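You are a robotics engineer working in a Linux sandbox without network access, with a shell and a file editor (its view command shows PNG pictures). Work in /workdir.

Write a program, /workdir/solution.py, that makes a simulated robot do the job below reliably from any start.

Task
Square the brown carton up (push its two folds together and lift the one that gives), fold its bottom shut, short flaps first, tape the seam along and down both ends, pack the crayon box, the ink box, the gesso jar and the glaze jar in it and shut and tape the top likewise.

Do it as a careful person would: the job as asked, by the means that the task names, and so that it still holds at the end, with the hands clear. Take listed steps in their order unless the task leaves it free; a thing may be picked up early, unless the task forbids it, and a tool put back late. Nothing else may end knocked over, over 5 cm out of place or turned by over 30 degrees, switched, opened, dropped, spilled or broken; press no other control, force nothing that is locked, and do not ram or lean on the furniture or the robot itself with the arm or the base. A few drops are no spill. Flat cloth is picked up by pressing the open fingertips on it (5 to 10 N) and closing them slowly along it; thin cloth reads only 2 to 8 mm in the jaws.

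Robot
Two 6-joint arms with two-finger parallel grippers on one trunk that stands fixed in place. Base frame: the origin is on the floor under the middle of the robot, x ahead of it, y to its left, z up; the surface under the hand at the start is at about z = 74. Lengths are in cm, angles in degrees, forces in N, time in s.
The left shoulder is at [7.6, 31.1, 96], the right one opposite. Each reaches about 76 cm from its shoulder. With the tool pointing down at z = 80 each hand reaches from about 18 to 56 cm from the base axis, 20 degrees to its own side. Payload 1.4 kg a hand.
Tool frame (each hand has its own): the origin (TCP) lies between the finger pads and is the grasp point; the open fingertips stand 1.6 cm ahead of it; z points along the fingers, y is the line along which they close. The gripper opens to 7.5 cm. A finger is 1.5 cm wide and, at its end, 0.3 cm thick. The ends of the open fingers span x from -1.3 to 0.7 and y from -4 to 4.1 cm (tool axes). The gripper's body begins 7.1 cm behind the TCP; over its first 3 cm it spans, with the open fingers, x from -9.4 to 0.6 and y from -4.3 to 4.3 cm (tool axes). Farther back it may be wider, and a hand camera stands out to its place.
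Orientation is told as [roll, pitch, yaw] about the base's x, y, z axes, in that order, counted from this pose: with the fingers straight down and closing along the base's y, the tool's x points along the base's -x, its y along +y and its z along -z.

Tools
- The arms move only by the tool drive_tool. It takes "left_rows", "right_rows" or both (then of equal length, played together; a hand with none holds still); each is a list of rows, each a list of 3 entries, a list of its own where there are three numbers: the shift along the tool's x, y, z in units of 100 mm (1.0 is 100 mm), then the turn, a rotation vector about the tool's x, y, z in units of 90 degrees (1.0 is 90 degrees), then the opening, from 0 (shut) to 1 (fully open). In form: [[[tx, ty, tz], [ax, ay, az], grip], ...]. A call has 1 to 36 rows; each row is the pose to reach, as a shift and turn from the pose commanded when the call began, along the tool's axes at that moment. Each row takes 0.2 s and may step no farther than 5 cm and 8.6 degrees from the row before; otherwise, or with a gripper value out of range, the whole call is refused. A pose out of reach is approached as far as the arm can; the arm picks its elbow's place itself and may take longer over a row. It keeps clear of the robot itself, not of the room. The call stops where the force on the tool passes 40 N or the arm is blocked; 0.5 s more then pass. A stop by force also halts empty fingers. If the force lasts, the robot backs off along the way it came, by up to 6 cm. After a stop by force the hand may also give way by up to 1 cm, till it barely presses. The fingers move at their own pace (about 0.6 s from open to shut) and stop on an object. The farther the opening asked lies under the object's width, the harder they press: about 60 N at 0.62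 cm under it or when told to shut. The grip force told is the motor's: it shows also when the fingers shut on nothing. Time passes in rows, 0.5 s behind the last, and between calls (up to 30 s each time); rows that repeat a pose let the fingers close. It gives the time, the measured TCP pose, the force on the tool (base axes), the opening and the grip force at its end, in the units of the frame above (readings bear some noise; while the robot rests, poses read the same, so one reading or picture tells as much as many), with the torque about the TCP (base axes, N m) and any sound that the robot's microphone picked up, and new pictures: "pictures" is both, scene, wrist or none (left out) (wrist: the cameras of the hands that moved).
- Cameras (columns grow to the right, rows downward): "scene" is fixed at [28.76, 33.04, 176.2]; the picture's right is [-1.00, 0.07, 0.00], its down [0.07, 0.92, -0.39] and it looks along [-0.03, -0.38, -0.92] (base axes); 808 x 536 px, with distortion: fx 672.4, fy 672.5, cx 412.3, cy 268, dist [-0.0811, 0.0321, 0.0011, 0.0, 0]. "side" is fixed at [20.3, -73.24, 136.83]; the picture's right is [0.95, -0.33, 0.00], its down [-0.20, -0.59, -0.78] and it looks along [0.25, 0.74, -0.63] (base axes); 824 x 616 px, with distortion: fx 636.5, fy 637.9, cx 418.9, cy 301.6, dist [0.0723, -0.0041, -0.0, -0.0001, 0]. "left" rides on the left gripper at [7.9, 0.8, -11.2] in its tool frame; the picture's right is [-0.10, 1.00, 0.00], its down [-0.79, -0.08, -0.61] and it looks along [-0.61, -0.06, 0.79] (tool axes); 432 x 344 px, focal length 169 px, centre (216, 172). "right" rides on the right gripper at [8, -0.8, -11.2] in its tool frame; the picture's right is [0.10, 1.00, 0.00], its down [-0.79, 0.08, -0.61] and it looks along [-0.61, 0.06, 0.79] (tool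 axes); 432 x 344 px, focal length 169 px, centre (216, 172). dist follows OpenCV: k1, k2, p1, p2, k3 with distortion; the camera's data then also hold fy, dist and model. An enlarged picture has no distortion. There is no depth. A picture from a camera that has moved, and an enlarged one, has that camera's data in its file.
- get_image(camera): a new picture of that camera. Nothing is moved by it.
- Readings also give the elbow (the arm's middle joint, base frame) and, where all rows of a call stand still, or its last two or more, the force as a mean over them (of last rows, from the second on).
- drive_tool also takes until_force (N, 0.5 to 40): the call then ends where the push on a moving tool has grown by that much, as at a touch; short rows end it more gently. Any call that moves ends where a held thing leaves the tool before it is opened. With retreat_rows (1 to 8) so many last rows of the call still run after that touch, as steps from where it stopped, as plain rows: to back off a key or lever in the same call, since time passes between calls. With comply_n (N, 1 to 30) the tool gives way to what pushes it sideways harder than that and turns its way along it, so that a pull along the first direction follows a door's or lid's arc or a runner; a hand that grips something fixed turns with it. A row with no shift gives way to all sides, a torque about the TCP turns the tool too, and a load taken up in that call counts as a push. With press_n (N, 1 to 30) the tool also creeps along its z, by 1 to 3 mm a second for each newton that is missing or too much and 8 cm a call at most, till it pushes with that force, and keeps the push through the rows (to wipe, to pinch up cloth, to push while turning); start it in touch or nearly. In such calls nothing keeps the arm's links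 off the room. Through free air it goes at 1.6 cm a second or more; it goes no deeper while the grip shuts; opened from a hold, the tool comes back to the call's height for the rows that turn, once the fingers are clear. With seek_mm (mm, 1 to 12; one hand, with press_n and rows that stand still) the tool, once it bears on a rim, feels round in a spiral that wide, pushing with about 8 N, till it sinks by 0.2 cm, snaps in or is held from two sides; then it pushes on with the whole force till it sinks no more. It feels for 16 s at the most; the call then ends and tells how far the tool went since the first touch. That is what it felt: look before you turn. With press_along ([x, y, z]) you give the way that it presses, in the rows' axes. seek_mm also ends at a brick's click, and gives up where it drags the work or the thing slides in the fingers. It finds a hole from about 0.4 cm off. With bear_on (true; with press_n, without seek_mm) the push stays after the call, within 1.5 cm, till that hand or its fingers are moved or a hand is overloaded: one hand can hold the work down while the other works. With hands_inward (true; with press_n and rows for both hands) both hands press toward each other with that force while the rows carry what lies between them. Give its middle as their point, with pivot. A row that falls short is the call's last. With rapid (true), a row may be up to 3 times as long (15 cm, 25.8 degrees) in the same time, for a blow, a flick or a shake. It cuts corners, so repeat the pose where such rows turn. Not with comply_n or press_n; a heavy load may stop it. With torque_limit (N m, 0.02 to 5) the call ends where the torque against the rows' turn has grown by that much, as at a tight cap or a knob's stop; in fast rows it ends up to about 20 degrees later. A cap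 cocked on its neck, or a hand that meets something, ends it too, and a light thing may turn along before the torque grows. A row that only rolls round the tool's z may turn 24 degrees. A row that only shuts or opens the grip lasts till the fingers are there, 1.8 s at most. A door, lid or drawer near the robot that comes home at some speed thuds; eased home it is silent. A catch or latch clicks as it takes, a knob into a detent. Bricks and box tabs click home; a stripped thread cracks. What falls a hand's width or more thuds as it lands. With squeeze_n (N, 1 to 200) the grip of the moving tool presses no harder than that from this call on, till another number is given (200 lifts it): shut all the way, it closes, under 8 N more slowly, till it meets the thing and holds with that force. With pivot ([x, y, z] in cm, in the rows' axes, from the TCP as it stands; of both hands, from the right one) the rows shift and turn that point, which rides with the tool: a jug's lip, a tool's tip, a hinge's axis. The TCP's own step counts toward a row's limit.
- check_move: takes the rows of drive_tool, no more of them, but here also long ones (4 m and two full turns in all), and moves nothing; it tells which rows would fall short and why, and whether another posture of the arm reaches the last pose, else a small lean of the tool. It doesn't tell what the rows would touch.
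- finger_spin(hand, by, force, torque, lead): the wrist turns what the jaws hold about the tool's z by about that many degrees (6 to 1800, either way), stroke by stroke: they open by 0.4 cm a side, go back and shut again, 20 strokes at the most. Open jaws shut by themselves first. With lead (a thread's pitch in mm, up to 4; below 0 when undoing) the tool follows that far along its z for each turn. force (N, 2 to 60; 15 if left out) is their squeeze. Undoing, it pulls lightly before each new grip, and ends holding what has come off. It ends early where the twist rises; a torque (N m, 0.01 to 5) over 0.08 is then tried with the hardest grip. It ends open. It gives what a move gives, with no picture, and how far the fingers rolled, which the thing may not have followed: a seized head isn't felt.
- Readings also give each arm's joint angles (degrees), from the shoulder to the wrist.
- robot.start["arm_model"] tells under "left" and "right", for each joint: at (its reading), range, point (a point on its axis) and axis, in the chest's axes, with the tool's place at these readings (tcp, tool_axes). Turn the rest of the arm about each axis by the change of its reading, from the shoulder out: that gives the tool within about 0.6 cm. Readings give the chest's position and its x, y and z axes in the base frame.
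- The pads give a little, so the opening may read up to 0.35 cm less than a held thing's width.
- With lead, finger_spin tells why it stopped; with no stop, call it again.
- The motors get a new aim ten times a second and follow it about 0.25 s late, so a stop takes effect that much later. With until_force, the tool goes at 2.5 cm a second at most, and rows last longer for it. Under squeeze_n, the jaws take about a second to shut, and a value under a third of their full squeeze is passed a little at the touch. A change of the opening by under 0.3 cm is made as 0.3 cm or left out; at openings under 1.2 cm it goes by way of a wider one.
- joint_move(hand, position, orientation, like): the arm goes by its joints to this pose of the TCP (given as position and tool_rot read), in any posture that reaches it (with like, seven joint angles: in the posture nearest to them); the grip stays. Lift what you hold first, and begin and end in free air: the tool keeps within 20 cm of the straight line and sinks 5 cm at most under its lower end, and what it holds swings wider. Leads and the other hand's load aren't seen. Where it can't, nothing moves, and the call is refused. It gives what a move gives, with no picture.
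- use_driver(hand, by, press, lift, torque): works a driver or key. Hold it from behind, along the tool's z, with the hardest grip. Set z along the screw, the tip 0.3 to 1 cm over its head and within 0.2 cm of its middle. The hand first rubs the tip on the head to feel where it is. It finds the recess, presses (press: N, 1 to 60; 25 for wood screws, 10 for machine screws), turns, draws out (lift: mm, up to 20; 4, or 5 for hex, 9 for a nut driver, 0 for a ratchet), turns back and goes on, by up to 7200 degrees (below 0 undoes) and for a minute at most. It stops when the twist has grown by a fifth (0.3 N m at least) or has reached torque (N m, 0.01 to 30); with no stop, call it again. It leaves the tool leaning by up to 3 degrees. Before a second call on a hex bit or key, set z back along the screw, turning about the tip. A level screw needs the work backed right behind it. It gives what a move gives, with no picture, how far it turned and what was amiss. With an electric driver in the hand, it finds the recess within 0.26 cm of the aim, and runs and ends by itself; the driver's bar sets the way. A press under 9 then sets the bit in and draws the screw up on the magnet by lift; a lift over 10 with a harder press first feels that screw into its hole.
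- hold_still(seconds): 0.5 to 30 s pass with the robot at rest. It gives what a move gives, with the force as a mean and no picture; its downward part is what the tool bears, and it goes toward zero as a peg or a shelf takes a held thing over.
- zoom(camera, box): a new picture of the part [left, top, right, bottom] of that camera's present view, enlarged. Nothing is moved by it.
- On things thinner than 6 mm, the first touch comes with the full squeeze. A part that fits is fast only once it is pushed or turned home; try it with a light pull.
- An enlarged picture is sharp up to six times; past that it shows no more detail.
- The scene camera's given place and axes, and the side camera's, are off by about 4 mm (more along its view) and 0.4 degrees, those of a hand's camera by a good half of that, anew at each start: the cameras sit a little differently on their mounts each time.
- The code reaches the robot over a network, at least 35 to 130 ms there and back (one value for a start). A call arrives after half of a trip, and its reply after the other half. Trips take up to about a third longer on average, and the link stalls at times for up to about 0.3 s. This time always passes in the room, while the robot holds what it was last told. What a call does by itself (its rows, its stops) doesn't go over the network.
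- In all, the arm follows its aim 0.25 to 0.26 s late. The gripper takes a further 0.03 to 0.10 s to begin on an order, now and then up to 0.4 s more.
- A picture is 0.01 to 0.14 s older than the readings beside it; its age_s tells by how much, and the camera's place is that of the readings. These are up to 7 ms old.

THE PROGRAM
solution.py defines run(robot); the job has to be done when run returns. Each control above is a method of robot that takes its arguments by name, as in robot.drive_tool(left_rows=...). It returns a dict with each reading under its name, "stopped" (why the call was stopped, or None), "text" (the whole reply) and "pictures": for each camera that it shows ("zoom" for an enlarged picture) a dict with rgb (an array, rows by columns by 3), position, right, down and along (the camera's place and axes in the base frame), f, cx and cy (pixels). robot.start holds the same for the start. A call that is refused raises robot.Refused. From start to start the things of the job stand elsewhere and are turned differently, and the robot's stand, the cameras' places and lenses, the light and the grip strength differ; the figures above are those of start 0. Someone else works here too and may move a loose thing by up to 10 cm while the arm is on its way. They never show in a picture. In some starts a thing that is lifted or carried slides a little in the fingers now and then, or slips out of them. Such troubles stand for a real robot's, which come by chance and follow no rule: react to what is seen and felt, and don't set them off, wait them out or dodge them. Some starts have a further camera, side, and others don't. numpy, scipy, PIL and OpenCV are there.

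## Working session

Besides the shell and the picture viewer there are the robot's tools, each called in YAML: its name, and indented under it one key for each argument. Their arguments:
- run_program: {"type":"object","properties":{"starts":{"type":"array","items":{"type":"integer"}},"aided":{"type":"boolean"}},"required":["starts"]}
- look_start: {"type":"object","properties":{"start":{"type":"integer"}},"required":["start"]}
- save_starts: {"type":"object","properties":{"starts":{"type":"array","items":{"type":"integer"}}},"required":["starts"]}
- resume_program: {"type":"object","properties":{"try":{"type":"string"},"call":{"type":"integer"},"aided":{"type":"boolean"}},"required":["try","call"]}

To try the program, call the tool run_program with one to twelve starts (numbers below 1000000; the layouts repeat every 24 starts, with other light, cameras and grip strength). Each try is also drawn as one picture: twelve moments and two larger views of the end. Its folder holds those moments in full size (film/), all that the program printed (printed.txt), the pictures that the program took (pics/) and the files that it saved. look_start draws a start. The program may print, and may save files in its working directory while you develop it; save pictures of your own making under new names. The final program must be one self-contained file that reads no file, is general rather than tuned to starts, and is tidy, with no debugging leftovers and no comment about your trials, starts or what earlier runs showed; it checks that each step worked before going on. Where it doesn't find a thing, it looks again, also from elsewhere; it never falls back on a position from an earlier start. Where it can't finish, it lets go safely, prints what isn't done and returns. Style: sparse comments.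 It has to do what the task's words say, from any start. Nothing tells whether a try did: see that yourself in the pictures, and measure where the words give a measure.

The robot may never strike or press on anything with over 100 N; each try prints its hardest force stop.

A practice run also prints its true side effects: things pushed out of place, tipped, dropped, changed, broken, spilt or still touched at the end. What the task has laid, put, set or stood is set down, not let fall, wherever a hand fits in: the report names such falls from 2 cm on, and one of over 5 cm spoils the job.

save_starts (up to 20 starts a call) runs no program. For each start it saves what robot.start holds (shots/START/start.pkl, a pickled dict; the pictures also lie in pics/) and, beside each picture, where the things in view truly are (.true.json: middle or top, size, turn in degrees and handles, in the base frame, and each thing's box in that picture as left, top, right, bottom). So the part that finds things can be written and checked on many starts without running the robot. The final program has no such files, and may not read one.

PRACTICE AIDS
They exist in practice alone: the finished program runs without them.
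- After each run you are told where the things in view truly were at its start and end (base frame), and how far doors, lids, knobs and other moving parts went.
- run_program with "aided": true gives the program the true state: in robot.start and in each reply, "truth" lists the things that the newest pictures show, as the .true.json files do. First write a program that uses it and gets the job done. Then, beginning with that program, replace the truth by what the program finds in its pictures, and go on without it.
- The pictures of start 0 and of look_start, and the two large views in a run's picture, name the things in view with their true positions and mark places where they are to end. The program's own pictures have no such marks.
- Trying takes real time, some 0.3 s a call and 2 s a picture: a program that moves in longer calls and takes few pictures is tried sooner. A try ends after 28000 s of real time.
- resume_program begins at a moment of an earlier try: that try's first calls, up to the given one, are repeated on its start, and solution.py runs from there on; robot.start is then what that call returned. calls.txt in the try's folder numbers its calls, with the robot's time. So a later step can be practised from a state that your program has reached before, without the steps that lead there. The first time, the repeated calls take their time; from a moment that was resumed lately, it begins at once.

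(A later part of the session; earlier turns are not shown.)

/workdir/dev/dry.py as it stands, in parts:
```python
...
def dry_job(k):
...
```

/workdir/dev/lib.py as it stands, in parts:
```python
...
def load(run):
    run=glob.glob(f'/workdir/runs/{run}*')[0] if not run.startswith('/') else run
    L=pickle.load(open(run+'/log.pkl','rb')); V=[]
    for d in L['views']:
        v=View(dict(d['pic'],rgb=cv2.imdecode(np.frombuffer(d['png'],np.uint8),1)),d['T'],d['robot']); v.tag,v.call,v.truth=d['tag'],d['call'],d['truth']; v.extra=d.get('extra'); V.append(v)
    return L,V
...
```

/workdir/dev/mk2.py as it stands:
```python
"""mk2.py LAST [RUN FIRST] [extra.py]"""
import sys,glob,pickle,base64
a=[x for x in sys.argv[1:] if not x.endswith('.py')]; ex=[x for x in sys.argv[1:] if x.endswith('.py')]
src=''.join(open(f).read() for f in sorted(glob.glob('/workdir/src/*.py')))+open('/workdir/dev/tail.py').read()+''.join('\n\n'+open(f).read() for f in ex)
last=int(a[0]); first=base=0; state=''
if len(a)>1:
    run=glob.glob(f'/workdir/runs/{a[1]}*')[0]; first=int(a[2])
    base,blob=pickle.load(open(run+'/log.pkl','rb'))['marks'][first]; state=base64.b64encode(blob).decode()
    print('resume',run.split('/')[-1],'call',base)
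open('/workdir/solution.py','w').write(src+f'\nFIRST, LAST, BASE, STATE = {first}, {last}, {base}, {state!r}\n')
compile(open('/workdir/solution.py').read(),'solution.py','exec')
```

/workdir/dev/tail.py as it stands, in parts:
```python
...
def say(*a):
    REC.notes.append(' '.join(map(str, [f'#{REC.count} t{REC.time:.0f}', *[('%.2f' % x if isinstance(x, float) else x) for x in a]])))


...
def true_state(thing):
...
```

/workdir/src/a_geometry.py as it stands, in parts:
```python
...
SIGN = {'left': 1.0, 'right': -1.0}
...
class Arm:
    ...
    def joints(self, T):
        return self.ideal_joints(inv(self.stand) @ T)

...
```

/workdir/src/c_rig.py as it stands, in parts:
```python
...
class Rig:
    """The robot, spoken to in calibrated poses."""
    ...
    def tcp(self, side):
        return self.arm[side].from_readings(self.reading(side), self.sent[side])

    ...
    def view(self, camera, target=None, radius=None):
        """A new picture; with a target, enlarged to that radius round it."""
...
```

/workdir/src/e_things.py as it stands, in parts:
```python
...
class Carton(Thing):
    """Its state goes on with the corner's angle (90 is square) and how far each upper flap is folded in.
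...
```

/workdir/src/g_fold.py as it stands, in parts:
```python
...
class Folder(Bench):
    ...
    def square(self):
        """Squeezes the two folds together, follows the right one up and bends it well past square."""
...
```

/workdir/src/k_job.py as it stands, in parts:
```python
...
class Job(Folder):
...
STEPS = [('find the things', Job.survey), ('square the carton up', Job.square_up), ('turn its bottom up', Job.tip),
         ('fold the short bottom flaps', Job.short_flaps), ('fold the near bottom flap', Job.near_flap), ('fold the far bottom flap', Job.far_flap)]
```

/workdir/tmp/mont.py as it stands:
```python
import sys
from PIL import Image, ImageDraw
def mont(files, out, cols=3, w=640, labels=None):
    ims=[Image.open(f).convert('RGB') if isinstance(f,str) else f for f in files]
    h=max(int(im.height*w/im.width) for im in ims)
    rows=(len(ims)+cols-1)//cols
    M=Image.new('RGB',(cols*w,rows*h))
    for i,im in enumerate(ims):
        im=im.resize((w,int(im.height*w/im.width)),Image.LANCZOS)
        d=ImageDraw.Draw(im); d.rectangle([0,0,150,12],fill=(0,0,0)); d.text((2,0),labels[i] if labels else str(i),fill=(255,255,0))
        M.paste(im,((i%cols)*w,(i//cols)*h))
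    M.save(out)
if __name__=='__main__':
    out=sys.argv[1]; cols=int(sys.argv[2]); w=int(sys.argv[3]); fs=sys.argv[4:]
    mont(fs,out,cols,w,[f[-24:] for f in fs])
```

```bash
cd /workdir; cat > dev/lg.py <<'E'
import sys,pickle,glob,numpy as np
run=glob.glob(f'/workdir/runs/{sys.argv[1]}*')[0]; L=pickle.load(open(run+'/log.pkl','rb'))['log']
f=lambda v:'['+' '.join('%.1f'%x for x in v)+']'
for r in L:
    if int(sys.argv[2])<=r['call']<=int(sys.argv[3]) and 'left_position' in r:
        print(r['call'],'t%.0f'%r['time'],*[f"{s[0].upper()} {f(r[s+'_position'])} F{f(r.get(s+'_mean force',r[s+'_contact_force']))} w{r[s+'_grip_width']}"+(f" q{f(r[s+'_joint angles'])}" if len(sys.argv)>5 else '') for s in ('left','right') if len(sys.argv)<5 or s[0] in sys.argv[4]],r.get('heard') or '',(r['stopped'] or '')[:40])
E
python3 dev/lg.py 044_start48 55 66 lr q; python3 dev/lg.py 044_start48 78 88; python3 dev/lg.py 044_start42 55 63; python3 dev/lg.py 044_start56 55 63
```

```text
56 t109 L [40.7 2.6 78.3] F[-0.6 0.3 0.3] w0.0 q[29.6 33.7 0.0 120.0 -11.3 73.7 28.8] R [32.9 -38.0 76.4] F[-0.5 -0.3 1.6] w0.0 q[-32.8 23.3 0.0 138.4 4.2 59.0 -10.1]  
57 t111 L [40.3 2.9 76.6] F[-1.5 4.1 9.4] w0.0 q[29.6 36.2 0.0 119.9 -12.0 73.9 28.6] R [32.8 -38.1 75.2] F[-4.8 -5.2 17.6] w0.0 q[-33.1 26.4 0.0 138.2 2.2 59.0 -10.4]  
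58 t114 L [40.4 1.0 77.0] F[-0.4 4.6 4.5] w0.0 q[32.1 36.7 0.0 118.5 -13.0 75.5 30.6] R [33.4 -36.7 75.5] F[-0.9 -3.6 0.9] w0.0 q[-29.4 24.2 0.0 140.5 -1.0 60.8 -6.8]  
59 t116 L [40.4 0.8 77.3] F[1.8 7.5 -0.6] w0.0 q[31.4 36.5 0.0 119.4 -14.9 73.2 31.2] R [33.0 -36.5 75.8] F[-1.1 -7.9 -0.3] w0.0 q[-31.1 24.8 0.0 139.5 1.8 57.7 -7.4]  
60 t120 L [40.5 1.1 77.3] F[1.0 9.4 -1.5] w0.0 q[31.2 36.5 0.0 119.2 -14.0 73.6 30.9] R [33.4 -35.8 80.8] F[-1.4 -10.5 0.4] w0.0 q[-29.0 13.1 0.0 138.5 12.3 58.9 -5.3]  
61 t122 L [40.6 1.5 77.1] F[0.6 11.8 3.6] w0.0 q[30.9 36.5 0.0 119.0 -13.2 74.2 30.5] R [34.8 -34.1 86.0] F[-2.1 -15.1 3.1] w0.0 q[-21.3 0.6 0.0 136.3 19.8 66.9 1.6]  
62 t125 L [38.2 -2.5 77.3] F[0.6 8.9 -2.1] w0.0 q[40.2 35.3 0.0 119.9 -14.0 87.0 46.4] R [39.1 -38.0 87.0] F[-0.5 -8.8 2.1] w0.0 q[-26.4 18.0 0.0 112.7 37.2 59.2 -15.0]  
63 t130 L [39.9 -0.7 77.0] F[-2.1 8.3 8.5] w0.0 q[34.9 37.0 0.0 126.8 -30.2 81.2 49.1] R [47.1 -32.8 93.5] F[-0.5 -0.3 0.1] w0.0 q[-5.3 3.6 0.0 120.4 11.1 87.2 2.3]  stopped in row 23 (left hand): the force
64 t131 L [39.9 -1.2 77.4] F[-2.2 5.3 7.8] w1.1 q[34.8 37.2 0.0 126.8 -31.5 79.8 49.3] R [46.6 -32.2 93.2] F[-0.1 -0.2 0.0] w0.0 q[-5.4 3.5 0.0 120.4 12.5 85.4 2.9]  
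65 t132 L [38.7 -0.2 79.8] F[-0.4 -0.7 -0.6] w1.1 q[34.6 30.3 0.0 130.0 -26.9 79.8 49.1] R [46.6 -32.2 93.2] F[-0.3 -0.3 -0.4] w0.0 q[-5.4 3.5 0.0 120.4 12.6 85.4 2.9]  
66 t136 L [30.1 9.9 94.7] F[-0.7 1.3 -0.2] w1.1 q[41.2 9.2 0.0 101.3 59.5 87.3 -20.7] R [46.6 -32.2 93.2] F[-0.1 -0.7 0.3] w0.0 q[-5.3 3.5 0.0 120.4 12.6 85.4 2.9]  
78 t160 L [37.2 -2.2 78.3] F[-0.3 1.2 -0.1] w0.0 R [41.4 -42.6 77.3] F[-0.2 -0.4 1.2] w0.0  
79 t162 L [36.9 -1.8 76.8] F[-4.0 3.6 11.2] w0.0 R [41.3 -42.7 75.3] F[-2.5 -1.7 8.3] w0.0  
80 t165 L [36.8 -2.2 76.8] F[-7.3 14.7 26.8] w0.0 R [41.3 -40.9 76.1] F[0.7 -1.9 -1.2] w0.0  
81 t168 L [37.6 -2.7 77.5] F[-0.3 8.9 -0.6] w0.0 R [41.1 -39.8 76.3] F[-0.5 -8.5 0.6] w0.0  
82 t172 L [37.6 -2.6 77.4] F[-1.9 9.0 -2.3] w0.0 R [41.0 -39.1 80.8] F[1.9 -9.3 0.4] w0.0  
83 t175 L [37.5 -2.5 77.4] F[0.1 6.5 -2.7] w0.0 R [40.7 -35.6 86.4] F[2.1 -8.2 3.1] w0.0  
84 t177 L [36.7 -7.6 78.5] F[0.3 7.3 -1.3] w0.0 R [36.6 -40.0 87.3] F[1.4 -6.9 3.3] w0.0  
85 t183 L [36.2 -6.6 77.5] F[-0.3 3.3 -0.5] w0.0 R [37.1 -24.7 91.1] F[0.7 -0.7 4.5] w0.0  
86 t185 L [36.6 4.2 85.8] F[1.4 -0.2 -1.4] w0.0 R [37.1 -24.6 91.1] F[0.6 -0.3 3.9] w0.0  
87 t190 L [36.6 4.2 85.8] F[0.8 0.3 -0.6] w0.0 R [36.7 -18.4 86.7] F[-2.3 -5.1 14.2] w0.0  
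88 t194 L [36.6 4.2 85.8] F[0.1 -0.9 -0.4] w0.0 R [36.9 -35.6 92.5] F[-0.6 0.4 0.5] w0.0  
56 t111 L [39.9 5.5 77.4] F[0.2 0.1 1.0] w0.0 R [52.0 -33.9 76.6] F[-0.1 0.2 1.2] w0.0  
57 t112 L [39.4 5.9 76.0] F[-4.8 3.4 15.5] w0.0 R [51.8 -34.0 75.7] F[-2.4 0.0 7.0] w0.0  
58 t116 L [40.4 3.8 76.4] F[-1.4 1.1 0.4] w0.0 R [51.7 -33.6 75.7] F[-1.4 -7.0 8.9] w0.0  
59 t124 L [33.0 15.8 77.7] F[0.0 -0.1 -0.9] w0.0 R [55.8 -43.3 79.7] F[-1.2 0.4 0.5] w0.0  
60 t130 L [26.9 26.1 78.9] F[-0.0 0.3 0.6] w0.0 R [60.0 -53.3 83.7] F[-1.2 0.5 0.3] w0.0  
61 t138 L [41.3 1.3 79.8] F[-1.4 1.7 0.3] w0.0 R [50.2 -31.8 78.2] F[0.2 0.5 0.1] w0.0  
62 t142 L [42.4 -0.4 79.0] F[-0.5 0.9 1.1] w0.0 R [49.4 -29.5 81.6] F[-1.4 0.5 0.0] w0.0  
63 t143 L [42.4 -0.3 78.9] F[0.4 0.7 0.1] w1.1 R [49.4 -29.5 81.7] F[-0.3 -0.8 0.4] w0.0  
56 t112 L [54.0 -6.3 77.7] F[-1.9 1.4 0.9] w0.0 R [54.3 -47.3 77.3] F[-0.6 -0.1 0.6] w0.0  
57 t114 L [53.5 -5.9 76.1] F[-3.5 1.7 4.4] w0.0 R [54.0 -47.4 75.6] F[1.0 -1.5 5.0] w0.0  
58 t117 L [54.0 -7.8 76.5] F[-1.6 3.5 0.5] w0.0 R [54.3 -45.9 75.9] F[1.6 -3.3 -0.2] w0.0  
59 t120 L [54.1 -8.1 77.0] F[-0.9 10.0 -0.1] w0.0 R [54.0 -45.5 75.8] F[-1.0 -8.7 0.3] w0.0  
60 t123 L [54.1 -7.8 76.8] F[-3.2 11.7 -0.3] w0.0 R [53.9 -44.8 81.0] F[-1.1 -8.6 0.0] w0.0  
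61 t126 L [54.1 -7.1 76.6] F[1.4 9.2 3.0] w0.0 R [54.5 -42.6 86.7] F[0.7 -13.0 3.2] w0.0  
62 t130 L [48.8 -11.5 76.8] F[3.1 8.3 -1.3] w0.0 R [48.6 -46.9 87.1] F[0.2 -9.1 2.7] w0.0  
63 t135 L [49.0 -9.8 76.1] F[2.0 0.0 2.2] w0.0 R [52.7 -37.1 92.1] F[1.5 -0.7 0.3] w0.0  stopped in row 25 (left hand): the force
```

```bash
cd /workdir; grep -n '^ *6[23]\b' runs/044_start48/calls.txt | cut -c1-400; python3 - <<'E'
import pickle
L=pickle.load(open('/workdir/runs/044_start48/log.pkl','rb'))['log']
for r in L:
    if r['call'] in (62,63): print(r['text'][:1200]); print()
E
```

```text
62:62 124.7 s drive_tool
63:63 129.9 s drive_tool
time: 124.7
left_position: [38.17, -2.52, 77.33]
left_tool_rot: [-31.8, -23.8, 12.0]
left_contact_force: [0.6, 8.9, -2.1]
left_torque: [0.18, 0.01, -0.02]
left_grip_width: 0.0
left_grasp_force: 45.9
left_joint angles: [40.2, 35.3, 0.0, 119.9, -14.0, 87.0, 46.4]
left_elbow: [19.19, 18.79, 117.48]
right_position: [39.06, -38.02, 87.05]
right_tool_rot: [27.1, -19.5, -12.8]
right_contact_force: [-0.5, -8.8, 2.1]
right_torque: [-0.1, -0.06, 0.01]
right_grip_width: 0.0
right_grasp_force: 46.2
right_joint angles: [-26.4, 18.0, 0.0, 112.7, 37.2, 59.2, -15.0]
right_elbow: [15.09, -34.49, 121.09]
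left joints allow a turn about the tool's z of: [170.0, -60.0]
right joints allow a turn about the tool's z of: [140.0, -110.0]
chest position: [0.02, -0.01, 96.0]
chest axes: [[1.0, 0.0, 0.0], [0.0, 1.0, 0.0], [0.0, 0.0, 1.0]]

time: 129.9
left_position: [39.89, -0.74, 77.0]
left_tool_rot: [-42.1, -23.2, 19.5]
left_contact_force: [-2.1, 8.3, 8.5]
left_torque: [0.07, 0.09, -0.03]
left_grip_width: 0.0
left_grasp_force: 46.3
left_joint angles: [34.9, 37.0, 0.0, 126.8, -30.2, 81.2, 49.1]
left_elbow: [20.7, 19.78, 117.1]
right_position: [47.06, -32.84, 93.54]
right_tool_rot: [5.0, -44.7, -8.5]
right_contact_force: [-0.5, -0.3, 0.1]
right_torque: [-0.07, -0.04, 0.02]
right_grip_width: 0.0
right_grasp_force: 45.9
right_joint angles: [-5.3, 3.6, 0.0, 120.4, 11.1, 87.2, 2.3]
right_elbow: [9.6, -30.31, 122.3]
left joints allow a turn about the tool's z of: [170.0, -60.0]
right joints allow a turn about the tool's z of: [120.0, -120.0]
chest position: [-0.0, 0.01, 96.0]
chest axes: [[1.0, 0.0, 0.0002], [0.0, 1.0, -0.0002], [-0.0002, 0.0002, 1.0]]
stops so far: 1, the hardest at 41 N
stopped in row 23 (left hand): the force on the tool passed its limit at 41 N (the readings are from after the stop); the commanded pose is now the measured one
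```

View /workdir/runs/044_start56/film.png

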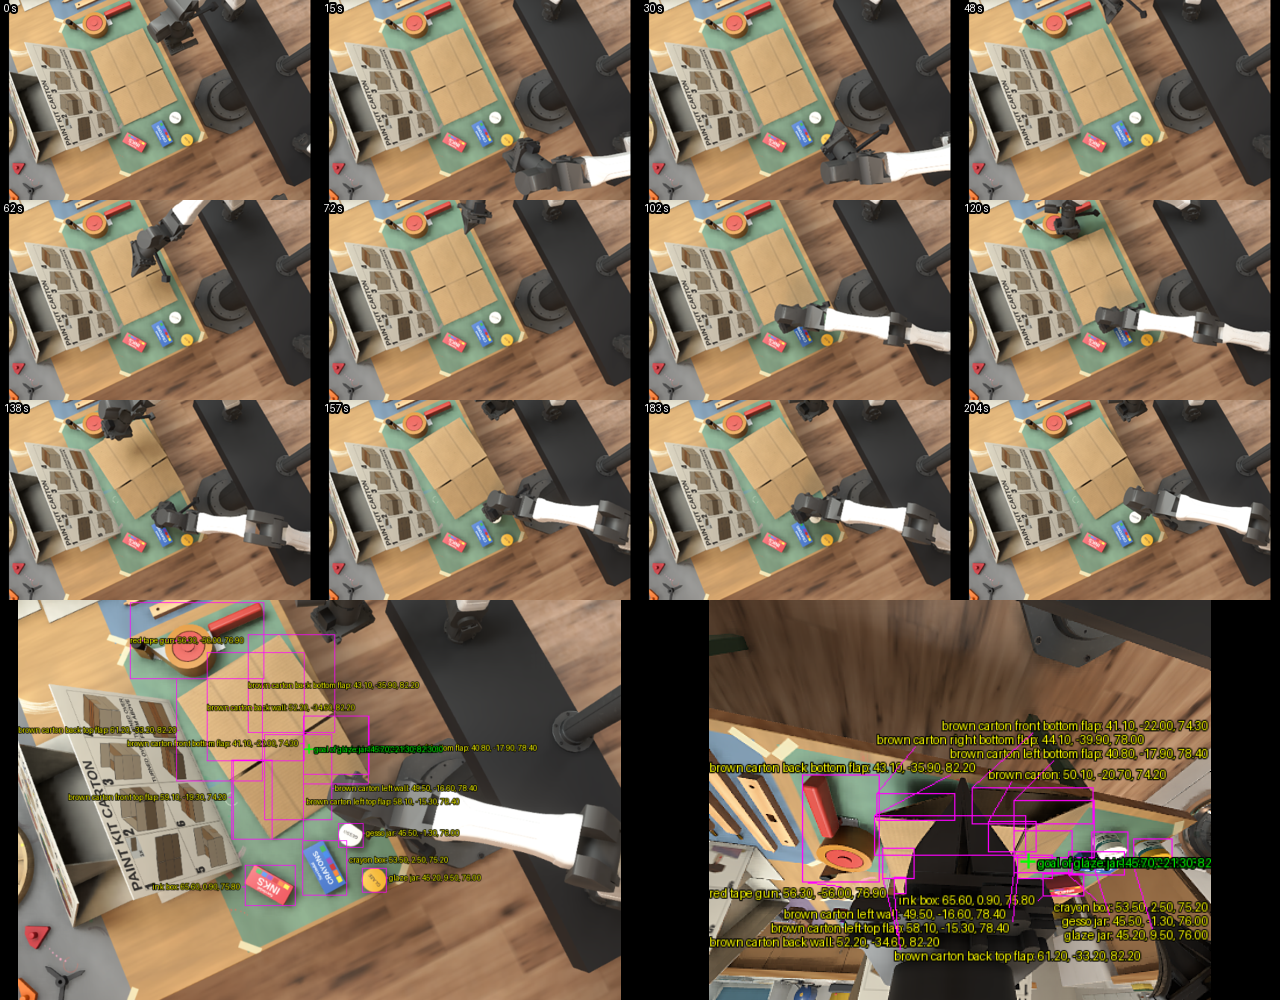

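```bash
cd /workdir; cat > tmp/r1.py <<'E'
exec(open('/workdir/dev/dry.py').read().split("if __name__")[0])
j=dry_job(0)
for s in SIGN: del j.rig.arm[s].pushing
p0=j.rig.play
def play(paths,**o):
    p0(paths,**o); n=max(map(len,paths.values()))
    print('call',n)
    if n>20 and 'left' in paths and 'right' in paths:
        for i in range(0,n,3): print(*[np.r_[paths[s][i][:3,3],j.rig.arm[s].joints(paths[s][i])].round(1) for s in paths])
j.rig.play=play
j.square()
E
python3 tmp/r1.py | tail -32
```

```text
call 21
call 9
call 6
call 7
call 11
call 9
call 13Traceback (most recent call last):
  File "/workdir/tmp/r1.py", line 11, in <module>
    j.square()
    ~~~~~~~~^^
  File "/workdir/src/g_fold.py", line 71, in square
    check(W, 20)
    ~~~~~^^^^^^^
  File "/workdir/src/g_fold.py", line 53, in check
    raise Trouble('a fingertip slipped off its fold')
Trouble: a fingertip slipped off its fold
```

```bash
cd /workdir; sed -i 's/^j.square()/src=open("src\/g_fold.py").read().replace("gap < -1.6","gap < -99"); exec(src); Folder.square(j)/' tmp/r1.py; python3 tmp/r1.py | tail -26
```

```text
call 21
call 9
call 6
call 7
call 11
call 9
call 13
call 11
call 8
call 25
[ 38.3  -4.5  76.4  39.6  40.  117.5 -18.3  80.4  48.8] [ 36.9 -35.3  86.6 -27.2  18.3 116.4  39.3  51.2 -16.9]
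[ 38.3  -4.4  76.3  39.5  40.  117.5 -18.1  80.6  48.7] [ 36.9 -33.8  87.8 -24.6  15.  117.4  39.5  52.  -13.9]
[ 38.3  -4.2  76.2  39.5  40.  117.6 -17.8  80.9  48.5] [ 37.  -32.2  88.9 -21.7  12.  118.5  39.   53.  -10.6]
[ 38.2  -3.9  76.   39.4  40.  117.7 -17.3  81.4  48.3] [ 37.1 -30.6  89.7 -18.4   9.3 119.6  37.9  54.4  -7.1]
[ 38.2  -3.5  75.8  38.5  40.1 119.5 -20.2  79.7  48.5] [ 37.2 -28.8  90.2 -14.9   7.  120.8  36.4  55.9  -3.2]
[ 38.1  -3.1  75.7  37.4  40.5 121.5 -24.1  77.5  49. ] [ 37.2 -26.9  90.5 -11.    5.2 122.1  34.3  57.5   0.9]
[ 38.1  -2.8  75.5  36.3  41.2 123.4 -28.2  75.2  49.6] [ 37.3 -25.   90.5  -7.    4.  123.5  31.8  59.3   5.1]
[ 38.   -2.6  75.4  35.3  42.2 125.  -32.4  73.   50.4] [ 37.3 -23.   90.3  -3.    3.4 124.9  28.7  61.2   9.2]
[ 38.   -2.4  75.2  34.6  42.9 125.9 -35.2  71.5  51. ] [ 37.3 -21.8  89.8  -0.3   3.4 125.9  26.6  62.9  11.7]
call 11
call 19
call 21
```

```bash
cd /workdir; cat > tmp/hook.py <<'E'
_play = Rig.play
def play2(self, paths, **o):
    n = max(map(len, paths.values()))
    if n > 22 and len(paths) == 2:
        for i in range(0, n, 4):
            try:
                _play(self, {s: p[i:i + 4] for s, p in paths.items()}, **o)
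            finally:
                self.view('scene', np.array([48, -22, 80]), 25)
                say(i, *[np.r_[self.tcp(s)[:3, 3], paths[s][min(i + 3, n - 1)][:3, 3], self.now[s + '_contact_force']].round(1) for s in SIGN], *true_state(Carton()))
        raise SystemError
    _play(self, paths, **o)
Rig.play = play2
Job.square_up = Folder.square
STEPS[1] = ('sq', Folder.square)
E
python3 dev/mk2.py 1 044_start56 1 tmp/hook.py
```

```text
resume 044_start56 call 50
```

resume_program:
  try: "044_start56"
  call: 50
  aided: true

```text
start 56: the program ran to its end; ended at 118 s after 24 calls; force stops 1, the hardest at 40 N; side effects: kit carton left is still touched; kit carton right is still touched; picture: runs/045_start56/film.png
truly, at the start (base frame, cm): brown carton middle [54.0, -18.5, 74.2], turned -90.0 degrees; crayon box middle [53.5, 2.5, 75.2], turned -87.0 degrees; brown carton inside top [49.5, -18.5, 82.3], turned -90.0 degrees; ink box middle [65.6, 0.9, 75.8], turned -54.0 degrees; gesso jar middle [45.6, -1.1, 76.0], turned -52.0 degrees; glaze jar middle [45.2, 9.5, 76.0], turned -74.0 degrees; brown carton front bottom flap middle [44.9, -18.5, 74.2], turned to 0.0 degrees (shut 90.0, open 0.0); brown carton back bottom flap middle [44.9, -34.5, 75.1], turned to 0.0 degrees (shut 90.0, open 0.0); brown carton left bottom flap middle [45.3, -15.5, 74.8], turned to 0.0 degrees (shut 90.0, open 0.0); brown carton left wall middle [54.0, -15.5, 74.8], turned to 2.0 degrees (shut 90.0, open 0.0); brown carton back wall middle [54.0, -34.5, 75.1], turned to 178.0 degrees (shut 90.0, open 0.0); brown carton left top flap middle [62.7, -15.5, 74.8], turned to 0.0 degrees (shut 90.0, open 0.0); brown carton front top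 flap middle [63.1, -18.5, 74.2], turned to 0.0 degrees (shut 90.0, open 0.0); brown carton back top flap middle [63.1, -34.5, 75.1], turned to 0.0 degrees (shut 90.0, open 0.0)
truly, at the end (base frame, cm): brown carton middle [50.0, -22.3, 74.5], turned -83.0 degrees; crayon box middle [53.5, 2.5, 75.2], turned -87.0 degrees; brown carton inside top [45.5, -22.6, 82.7], turned -83.0 degrees; ink box middle [65.6, 0.9, 75.8], turned -54.0 degrees; gesso jar middle [45.6, -1.1, 76.0], turned -52.0 degrees; glaze jar middle [45.2, 9.5, 76.0], turned -74.0 degrees; brown carton left wall middle [48.7, -12.2, 82.3], turned to 81.0 degrees (shut 90.0, open 0.0); brown carton right wall middle [51.4, -34.4, 83.0], turned to 81.0 degrees (shut 90.0, open 0.0); brown carton left top flap middle [57.4, -11.1, 82.3], turned to 0.0 degrees (shut 90.0, open 0.0); brown carton left bottom flap middle [40.0, -13.2, 82.3], turned to 0.0 degrees (shut 90.0, open 0.0); brown carton back wall middle [50.2, -24.2, 90.8], turned to 99.0 degrees (shut 90.0, open 0.0); brown carton right bottom flap middle [42.7, -35.4, 83.0], turned to -0.0 degrees (shut 90.0, open 0.0); brown carton right top flap middle [60.1, -33.3, 83.0], turned to -0.0 degrees (shut 90.0, open 0.0); brown carton back bottom flap middle [41.1, -25.3, 90.8], turned to -0.0 degrees (shut 90.0, open 0.0); brown carton back top flap middle [59.3, -23.1, 90.8], turned to -0.0 degrees (shut 90.0, open 0.0); brown carton front top flap middle [59.0, -21.2, 74.5], turned to 0.0 degrees (shut 90.0, open 0.0)
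truly, parts that move: brown carton front bottom flap turns from 90 (shut) to 0 (open) degrees: 0 at the start, 0 to 0.5 on the way, 0.5 at the end; brown carton back bottom flap turns from 90 (shut) to 0 (open) degrees: 0 at the start, 0 to 0 on the way, -0 at the end; brown carton left bottom flap turns from 90 (shut) to 0 (open) degrees: 0 at the start, 0 to 0 on the way, 0 at the end; brown carton left wall turns from 90 (shut) to 0 (open) degrees: 2 at the start, 2 to 81 on the way, 81 at the end; brown carton back wall turns from 90 (shut) to 0 (open) degrees: 178 at the start, 99 to 178 on the way, 99 at the end; brown carton left top flap turns from 90 (shut) to 0 (open) degrees: 0 at the start, 0 to 0 on the way, 0 at the end; brown carton front top flap turns from 90 (shut) to 0 (open) degrees: 0 at the start, 0 to 0 on the way, 0 at the end; brown carton back top flap turns from 90 (shut) to 0 (open) degrees: 0 at the start, 0 to 0 on the way, -0 at the end
FAILED 1 Trouble('a move was cut short: stopped in row 4 (left hand): the force on the tool passed its limit at 40 N (the readings are from after the stop); the commanded pose is now the measured one')
```

```bash
cd /workdir; cut -c1-260 runs/045_start56/notes.txt | head -12; python3 - <<'E'
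exec(open('/workdir/dev/lib.py').read())
L,V=load('045_start56'); mont([Image.fromarray(v.rgb) for v in V[-6:]],'/workdir/tmp/m.png',3,560)
E
```

```text
#50 t76 == 1 sq
#55 t86   see carton [ 53.6  -26.75   0.3   73.65   1.4    0.     0.     0.     0.  ] q 0.56 3 true [ 54.   -26.5   74.65] axis [-1.  0.  0.] age 0 corner 2.00 yaw -90.00 tilt 0 {}
#64 t111 0 [ 48.2 -10.4  75.1  48.3 -14.9  76.8   0.5   9.6   5.4] [ 48.3 -47.   87.4  46.9 -42.4  87.8   0.7 -13.3   2.4] true [ 48.65 -28.5   80.65] axis [-1.  0.  0.] age 1 corner 2.10 yaw -90.00 tilt 19 {}
#66 t112 4 [ 48.1 -10.4  75.1  48.2 -14.6  76.6   0.8   7.9   3.9] [ 49.2 -46.3  89.1  47.  -40.3  89.2   1.8 -16.2   4.8] true [ 48.75 -28.45  80.85] axis [-1.   -0.03  0.  ] age 3 corner 2.10 yaw -88.00 tilt 21 {}
#68 t114 8 [ 48.1 -10.3  75.1  48.2 -13.9  76.4   0.7   7.5   6. ] [ 50.4 -45.4  90.7  47.1 -38.1  90.1   1.6 -20.1   8.1] true [ 48.9  -28.35  81.  ] axis [-1.   -0.07  0.  ] age 5 corner 2.10 yaw -86.00 tilt 24 {}
#70 t115 12 [ 48.1 -10.1  75.1  48.1 -13.2  76.2   0.8   9.3   7.2] [ 51.6 -44.5  92.   47.2 -35.6  90.6   2.6 -22.4  11.3] true [ 49.   -28.25  81.15] axis [-0.99 -0.1   0.  ] age 7 corner 2.10 yaw -84.00 tilt 26 {}
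#72 t117 16 [ 48.1  -9.9  75.   48.  -12.5  76.   -3.   13.6  11.6] [ 53.2 -43.3  93.4  47.3 -33.   90.6   4.  -25.1  13.3] true [ 49.2 -28.1  81.3] axis [-0.99 -0.16  0.  ] age 9 corner 2.10 yaw -81.00 tilt 29 {}
#73 t118 STOP stopped in row 4 (left hand): the force on the tool passed its limit at 40 N (the readings are from after the stop); the commanded pose is n
#74 t118 20 [ 48.1 -10.1  75.   47.9 -12.   75.7  -1.5   1.9   0.6] [ 51.  -36.   91.2  47.3 -30.5  90.1  -0.3   0.2   0. ] true [ 50.05 -23.3   82.65] axis [-0.99 -0.12  0.  ] age 0 corner 81.00 yaw -83.00 tilt 2 {}
#74 t118 
    rig.glide(*[squeezing(goal, a) for a in np.linspace(half, 105, 24)], cm=1, rest=1)
    ~~~~~~~~~^^^^^^^^^^^^^^^^^^^^^^^^^^^^^^^^^^^^^^^^^^^^^^^^^^^^^^^^^^^^^^^^^^^^^^^^^
```

View /workdir/tmp/m.png

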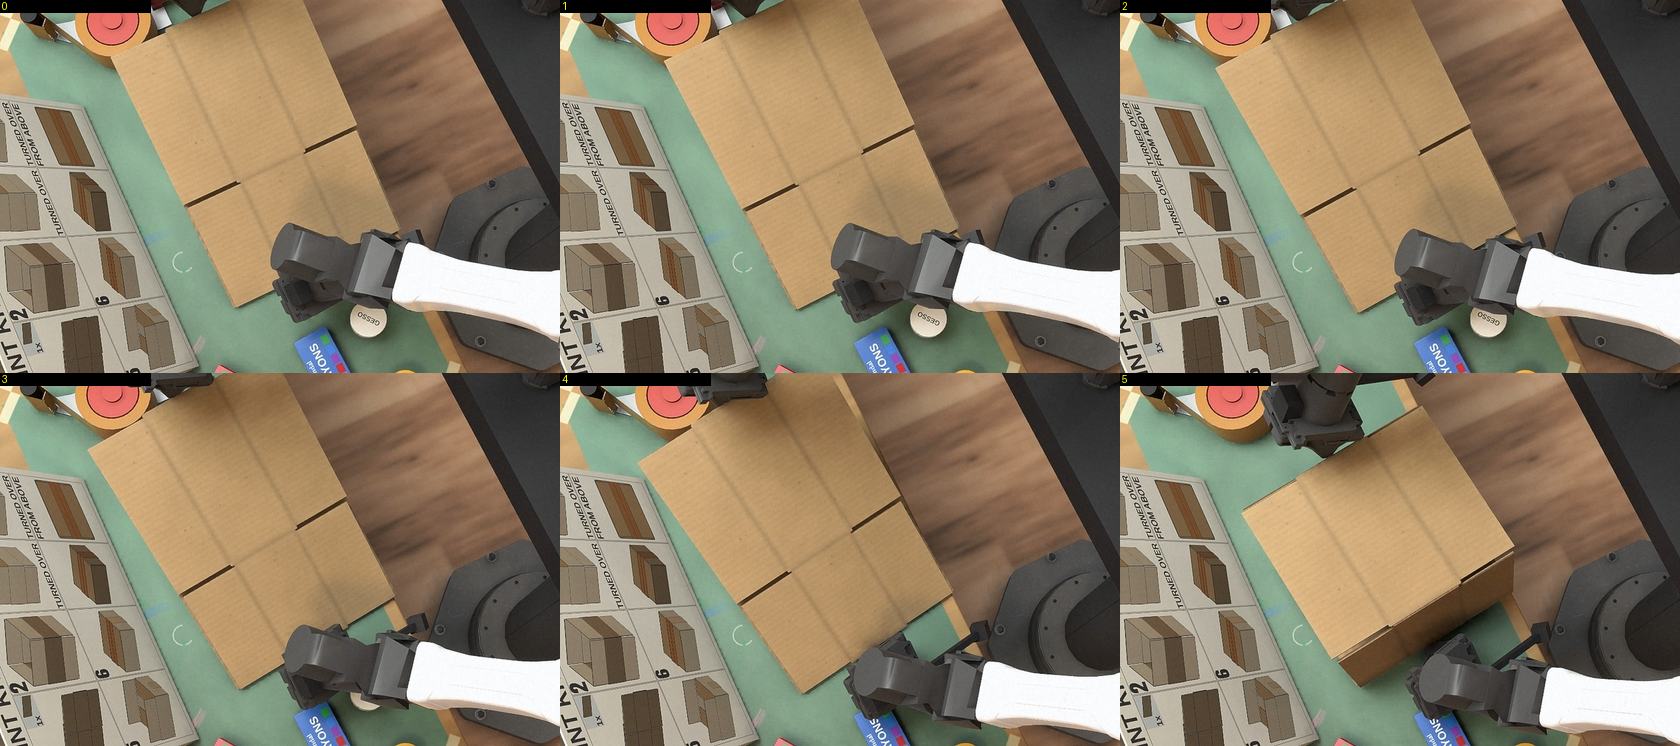

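```bash
cd /workdir; for r in 005 006 007 008 009 010 011 012 013 014 015 016 017; do echo "--- $r"; sed -n '/^def main/,/^def run/p' runs/${r}*/solution.py | grep -n -i 'lean\|pl,pr\|h=' | head -3 | cut -c1-200; grep -v '^$' runs/${r}*/printed.txt | cut -c1-150 | head -7; done | head -120
```

```text
--- 005
6:    b.go('right', tool([50,-42,86],pitch=5))
10:    b.go('right', tool([50,-33,84],yaw=-45,pitch=10))
14:    b.go('right', tool([50,-35,90],pitch=10))
#3 t=3.1 above handle | r [ 36. -40.  90.] d[-0.04 -0.03  0.02] 0.4 F[ 0.1  0.5 -0.1] w7.52
#4 t=4.7 above roll | r [ 49.9 -42.   86.1] d[-0.14  0.03  0.09] 0.2 F[-3.2 -0.4 -0.4] w7.52
#7 t=6.9 yawed | r [ 50.  -32.8  84. ] d[ 0.04  0.24 -0.03] 0.4 F[ 3.  -1.1  0.1] w7.52
#11 t=10.8 yawed | r [ 47.1 -53.1  86.2] d[ 0.08 -0.09  0.18] 0.2 F[-0.2  0.  -0.4] w7.52
--- 006
2:    b.play(left=[(T,0) for T in b.swing('left', tool([44,10,84],pitch=15))], right=[(T,0) for T in b.swing('right', tool([42,-32.3,84],pitch=10))])
4:    b.play(left=b.route('left',[tool([44,10,77.5],pitch=15)]), right=b.route('right',[tool([42,-32.3,77.5],pitch=10)]))
14:    b.move('left', tool([44,7.8,zl],pitch=15), cm=0.5, pictures='scene')
#1 t=4.0 above | l [43.7 10.1 84.1] d[-0.31  0.09  0.12] 0.3 F[-2.3  1.1 -0.5] w0.0 | r [ 42.1 -32.4  84.1] d[ 0.06 -0.13  0.08] 0.2 F[ 0.5 -0.7  0.3]
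#2 t=5.2 low | l [43.9 10.  77.7] d[-0.07 -0.02  0.2 ] 0.2 F[-0.5 -0.2 -0.4] w0.0 | r [ 42.  -32.3  77.6] d[ 0.05 -0.01  0.09] 0.2 F[-0.4  0.6  1.6] w
STOPPED 3 stopped in row 8 (left hand): the force on the tool changed by as much as was asked; the commanded pose now lies on the row's line, as far a
#3 t=7.4 touch | l [43.9  9.9 75.8] d[0. 0. 0.] 0.0 F[ 0.7 -0.4  2. ] w0.0
['time: 7.4', "left joints allow a turn about the tool's z of: [150.0, -90.0]", "stopped in row 8 (left hand): the force on the tool changed by as muc
#4 t=8.5 rest | l [43.9  9.9 75.8] d[0. 0. 0.] 0.0 F[ 0.3 -0.1  1.6] w0.0
#5 t=9.3 up | l [43.9  9.9 75.9] d[ 0.01  0.02 -0.16] 0.1 F[ 1.3 -0.4  0.3] w0.0
--- 007
11:        P=[tool([42,y0+16-16*np.cos(a),zr+16*np.sin(a)-0.55],pitch=10) for a in np.radians(np.linspace(a0,a1,8)[1:])]
#2 t=18.9 pinch | l [44.1  8.5 76. ] d[-0.01  0.7  -0.01] 2.1 F[-0.4  2.8  1.4] w0.0 | r [ 41.9 -29.2  75.8] d[ 0.02 -0.82  0.07] 2.6 F[-0.4 -4.1  0.2
   walls    2    --   178   bot LRFB    0    --     0     0   top    0    --     0     0  ([44.1, -2.1, 74.2], -90.0, 0, True)
#3 t=19.8 pinch+ | l [44.1  8.6 76. ] d[-0.01  0.79 -0.01] 2.3 F[0.  3.6 2.1] w0.0 | r [ 41.9 -29.1  75.8] d[-0.03 -1.03  0.03] 2.8 F[-0.4 -4.3  1. ] 
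   walls    2    --   178   bot LRFB    0    --     0     0   top    0    --     0     0  ([44.1, -2.0, 74.2], -90.0, 0, True)
#4 t=22.2 a=6 | l [44.   8.7 76. ] d[-0.05  0.92 -0.01] 2.6 F[0.1 3.2 1.8] w0.0 | r [ 41.9 -28.8  76.8] d[-0.08 -0.99 -0.12] 3.2 F[ 0.9 -4.3 -0.7] w0.
   walls    2    --   178   bot LRFB    0    --     0     0   top    0    --     0     0  ([44.1, -1.9, 74.4], -90.0, 1, True)
#5 t=24.5 a=12 | l [44.   8.8 76. ] d[-0.04  1.02 -0.02] 2.8 F[0.1 3.5 1.7] w0.0 | r [ 41.9 -28.6  78.5] d[-0.09 -1.05 -0.09] 3.2 F[ 0.  -4.5 -0.8] w0
--- 008
3:    L=tool([44,7.7,75.95],pitch=15); R=tool([42,-30.5,75.8],pitch=10)
#2 t=18.5 F=3 | l [44.   7.5 76. ] d[-0.25  0.9  -0.11] 2.6 F[-0.9  3.6  0. ] w0.0 | r [ 42.  -30.3  75.8] d[-0.01 -0.58 -0.  ] 1.9 F[ 0.  -2.7 -0. ] 
    2.0 178.0 [44.1, -19.1, 75.2] [44.1, -3.1, 74.2] 0
#3 t=20.2 F=6 | l [44.2  7.4 76. ] d[-0.38  1.88 -0.3 ] 5.1 F[0.8 4.7 1.4] w0.0 | r [ 41.8 -30.2  75.8] d[-0.13 -1.33 -0.09] 3.9 F[-1.  -5.4 -0.2] w0.
    2.0 178.0 [44.0, -19.1, 75.1] [44.2, -3.1, 74.2] 0
#4 t=22.0 F=10 | l [44.4  7.3 76. ] d[-0.57  3.16 -0.62] 8.4 F[-0.2  9.1  1.2] w0.0 | r [ 41.8 -30.1  75.8] d[-0.12 -2.32 -0.15] 6.8 F[-0.  -9.1 -0.1]
    2.1 178.0 [44.0, -19.1, 75.2] [44.3, -3.1, 74.2] 0
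#5 t=23.7 F=14 | l [44.6  7.2 76. ] d[-0.73  4.43 -1.02] 11.6 F[ 1.  12.   1.6] w0.0 | r [ 41.8 -29.9  75.8] d[-0.1  -3.22 -0.33] 9.7 F[ -1.4 -12.   -
--- 009
8:            U=tool(p,pitch=pitch); U[:3,:3]=rot(EX,roll)@U[:3,:3]
 8 0 0 0 | 2.0 [44.9, -19.1, 75.1] [44.3, -3.1, 74.2] 0 -88.0 [1.73 6.8  1.43] [-1.32 -7.2   0.  ]
 16 0 0 0 | 2.0 [44.9, -19.1, 75.1] [44.3, -3.1, 74.2] 0 -88.0 [-0.32 14.59  2.18] [ -0.2  -14.56   0.13]
 24 0 0 0 | 2.0 [44.9, -19.1, 75.1] [44.4, -3.1, 74.2] 0 -88.0 [ 0.34 21.84  0.13] [  0.28 -21.32   0.22]
 24 1 0 0 | 2.0 [44.8, -19.0, 75.7] [44.4, -3.0, 74.4] 1 -88.0 [ 0.16 20.96  0.47] [ -0.25 -21.17  -0.47]
 24 3 0 0 | 2.1 [44.9, -18.9, 77.1] [44.4, -3.0, 75.0] 4 -88.0 [ 2.21 19.37 -1.18] [ -0.73 -20.94   0.72]
 24 3 5 5 | 2.1 [44.8, -18.9, 77.2] [44.4, -3.0, 75.0] 4 -88.0 [ 1.83 19.77  1.8 ] [ -0.38 -19.88   1.15]
 24 3 10 10 | 12.9 [44.7, -18.8, 78.1] [44.4, -3.2, 74.2] 0 -89.0 [ 0.9  19.05 -2.05] [ -1.88 -18.56   1.91]
--- 010
4:        U=tool([0,0,0],pitch=pitch); U[:3,:3]=rot(EX,roll)@U[:3,:3]
20 17.7 [45.3, -3.1, 74.2] 0 -88.0 [ 0.9  10.12  3.52] [  0.59 -10.07   0.73] tau 28.7
30 26.7 [45.4, -3.1, 74.2] 0 -88.0 [0.03 7.09 0.8 ] [ 0.9  -7.29  1.05] tau 31.4
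45 41.1 [45.4, -3.2, 74.2] 0 -87.0 [0.45 5.51 1.7 ] [-1.23 -6.26  2.42] tau 43.5
60 55.4 [45.4, -3.2, 74.2] 0 -87.0 [-0.17  4.49  2.42] [-1.52 -6.38  4.54] tau 66.0
75 71.2 [45.4, -3.2, 74.3] 0 -87.0 [1.51 3.79 4.14] [-1.64 -4.91  6.83] tau 82.5
90 89.0 [45.5, -3.2, 74.3] 1 -87.0 [0.88 3.51 1.25] [-1.48 -2.33  5.64] tau 66.7
105 105.5 [45.7, -3.8, 74.4] 1 -86.0 [1.04 4.97 1.16] [-2.44 -4.54  3.3 ] tau 80.7
--- 011
10:    b.go('left', tool([38,35,92],yaw=0,pitch=0))
12:    b.go('left', tool([45,25,100],yaw=0,pitch=90))
#38 t=89.8 out | r [ 43.7 -28.1  84.5] d[-0.13  1.51 -1.74] 3.4 F[ 1.   0.  -0.1] w0.0
   walls   66    66   114   bot LRFB    0    -0     0     0   top    1    -0    -0?   -0? ([45.5, -6.9, 74.2], -85.0, 0, True)
#39 t=91.8 out | r [ 42.9 -31.1  85.9] d[-0.17  1.52 -1.9 ] 3.5 F[ 1.1 -1.1 -0.3] w0.0
   walls   66    66   114?  bot LRFB    0    -0     0     0   top    1    -0    -0    -0? ([45.5, -6.9, 74.2], -85.0, 0, True)
#40 t=93.7 out | r [ 42.2 -34.2  87.1] d[-0.25  1.45 -2.18] 3.4 F[ 0.2 -0.2  0.2] w0.0
   walls   66    66   114?  bot LRFB    0    -0     0     0   top    1    -0    -0    -0? ([45.5, -6.9, 74.2], -85.0, 0, True)
   walls   66    66   114   bot LRFB    0    -0     0     0   top    1    -0?   -0    -0? ([45.5, -6.9, 74.2], -85.0, 0, True)
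--- 012
13:    G=pose([37,-42.7,76.9]); H=tool([3.5,0,-0.5],pitch=20)
[ -1.88 -16.96 135.15 -21.36  90.54 -19.5 ]
3 [[-0.13305891532675745, 0.0002844353733747196, 0.9911080890339788, 48.03], [0.3309944489121168, 0.9425985390873652, 0.0441663774802625, 33.18], [-0.
5 [[-0.1312996478357683, -0.001830935473936035, 0.9913410362501358, 48.03], [0.32994144515191964, 0.9429070749098448, 0.04544107014609933, 33.15], [-0
[-14.18 -14.26 139.54 -28.3   78.32  69.02]
8 [[0.0032924615058357865, -0.12994461369236066, 0.9915157876048044, 48.01], [-0.9432169115123888, 0.32894302843740564, 0.04624220885142022, 33.05], [
10 [[-0.0016472425725598816, -0.1282233488069207, 0.9917439485132469, 48.0], [-0.943799514092541, 0.3279858834050471, 0.0408379417416489, 33.05], [-0.
#13 t=19.5 at handle | r [ 40.5 -42.6  76.4] d[0.   0.07 0.04] 0.3 F[-1.8  0.2  0.9] w5.28
--- 013
2:    G=pose([37,-42.7,76.9]); H=tool([3.5,0,-0.5],pitch=20)
6:        r=b.play(right=[T,T,T]); b.show(f'h={h}',['right'])
#16 t=22.7 h=0.3 | r [ 40.5 -42.7  76.6] d[ 0.   -0.01 -0.12] 0.4 F[ 0.2 -0.1 -2.6] w2.16
    [46.3, -40.9, 77.0] 0 -1.0 [[36.9, -42.5, 77.0]] [74.0, 79.9] [-0.15, 0.01, 0.05] 59.2
#17 t=23.8 h=0.6 | r [ 40.2 -42.7  76.8] d[-0.25 -0.02 -0.2 ] 0.7 F[ 0.8 -0.2 -3.4] w2.16
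    [46.0, -40.8, 77.1] 1 -1.0 [[36.6, -42.4, 77.2]] [74.0, 80.2] [-0.11, 0.09, 0.02] 58.9
#18 t=25.0 h=1 | r [ 39.9 -42.6  77.1] d[-0.56  0.06 -0.29] 1.5 F[ 0.1 -0.4 -4. ] w2.16
    [45.7, -40.8, 77.3] 2 -1.0 [[36.3, -42.4, 77.6]] [74.0, 80.6] [-0.1, 0.22, 0.04] 59.1
#19 t=26.1 h=1.5 | r [ 39.6 -42.6  77.5] d[-0.91  0.12 -0.39] 2.3 F[ 0.6  0.1 -5. ] w2.16
--- 014
4:    pl,pr=20,25
STOPPED 4 stopped in row 6 (left hand): the force on the tool changed by as much as w []
#4 t=7.1 touch | l [43.4  9.3 75.9] d[0. 0. 0.] 0.0 F[0.2 0.3 0.7] w0.0
STOPPED 6 stopped in row 7 (right hand): the force on the tool changed by as much as  []
#6 t=9.8 touch | r [ 43.4 -31.8  75.6] d[0. 0. 0.] 0.0 F[ 0.3 -0.4  1.5] w0.0
{'left': np.float64(0.16220534557841404), 'right': np.float64(-0.07366341630306295)}
4N | 2.0 [44.1, -3.4, 74.2] 0 -90.0 [-0.15  3.28  1.93] [-0.01 -2.44  1.53]
10N | 2.0 [44.1, -3.4, 74.2] 0 -90.0 [-0.59  7.94 -0.44] [-0.02 -7.65 -0.37]
--- 015
3:    pl,pr=20,25
rl18 rr0 lift3 hr0.1: 9N:2.1/4 12N:2.1/4 15N:2.1/4 17N:2.1/4 20N:2.1/4 23N:2.1/4 -> 2.0 [44.0, -3.3, 74.2]
rl18 rr10 lift3 hr0.1: 8N:2.0/4 11N:2.0/4 13N:2.0/4 17N:2.0/4 22N:2.0/4 22N:2.0/4 -> 2.0 [44.0, -3.2, 74.2]
rl18 rr18 lift3 hr0.1: 9N:2.0/4 12N:2.0/4 14N:2.0/4 16N:2.0/4 19N:2.0/4 22N:2.0/4 -> 2.0 [44.0, -3.1, 74.2]
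rl18 rr10 lift3 hr0.6: 10N:2.0/4 12N:2.0/4 14N:2.0/4 15N:6.7/2 -> 2.0 [44.0, -3.0, 74.2]
rl10 rr10 lift3 hr0.1: 11N:2.0/4 12N:2.0/4 16N:2.0/4 18N:2.1/4 20N:2.1/4 21N:2.1/4 -> 2.0 [44.2, -2.8, 74.2]
rl5 rr18 lift3 hr0.1: 9N:2.0/4 10N:2.1/4 15N:2.1/4 18N:2.1/4 20N:2.1/4 22N:2.1/4 -> 2.0 [44.3, -2.7, 74.2]
rl25 rr10 lift3 hr0.1: 9N:2.0/4 13N:2.0/4 12N:2.0/4 17N:2.0/4 20N:2.0/4 23N:2.0/4 -> 2.0 [44.2, -2.5, 74.2]
--- 016
3:    pl,pr=20,25
STOPPED 10 stopped in row 6 (left hand): the force on the tool changed by as much as w []
left [ 0.06 -0.06  0.15] [ 0.7  0.8 -0.4]
STOPPED 12 stopped in row 5 (left hand): the force on the tool changed by as much as w []
left [ 0.07 -0.08  0.15] [0.5 0.8 0.9]
STOPPED 14 stopped in row 6 (right hand): the force on the tool changed by as much as  []
right [0.19 0.02 0.06] [ 0.7  0.4 -1. ]
STOPPED 16 stopped in row 7 (right hand): the force on the tool changed by as much as  []
--- 017
4:    pl,pr=20,25
7:    def hand(s,W,p,lean=28):
8:        T=W@tip_pose([0,0,0],pl if s=='left' else pr,-lean if s=='left' else lean)
STOPPED 4 stopped in row 6 (left hand): the force on the tool changed by as much as w []
left [ 0.   -0.02  0.14] [ 0.5  0.9 -0.4]
  3 [-0.05 -0.03  0.09] [0.55 0.4  3.99]
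  6 [-0.01  0.13  0.04] [ 0.53 -0.69  3.57]
  3 [-0.01  0.05  0.1 ] [-0.32  0.03  2.24]
```

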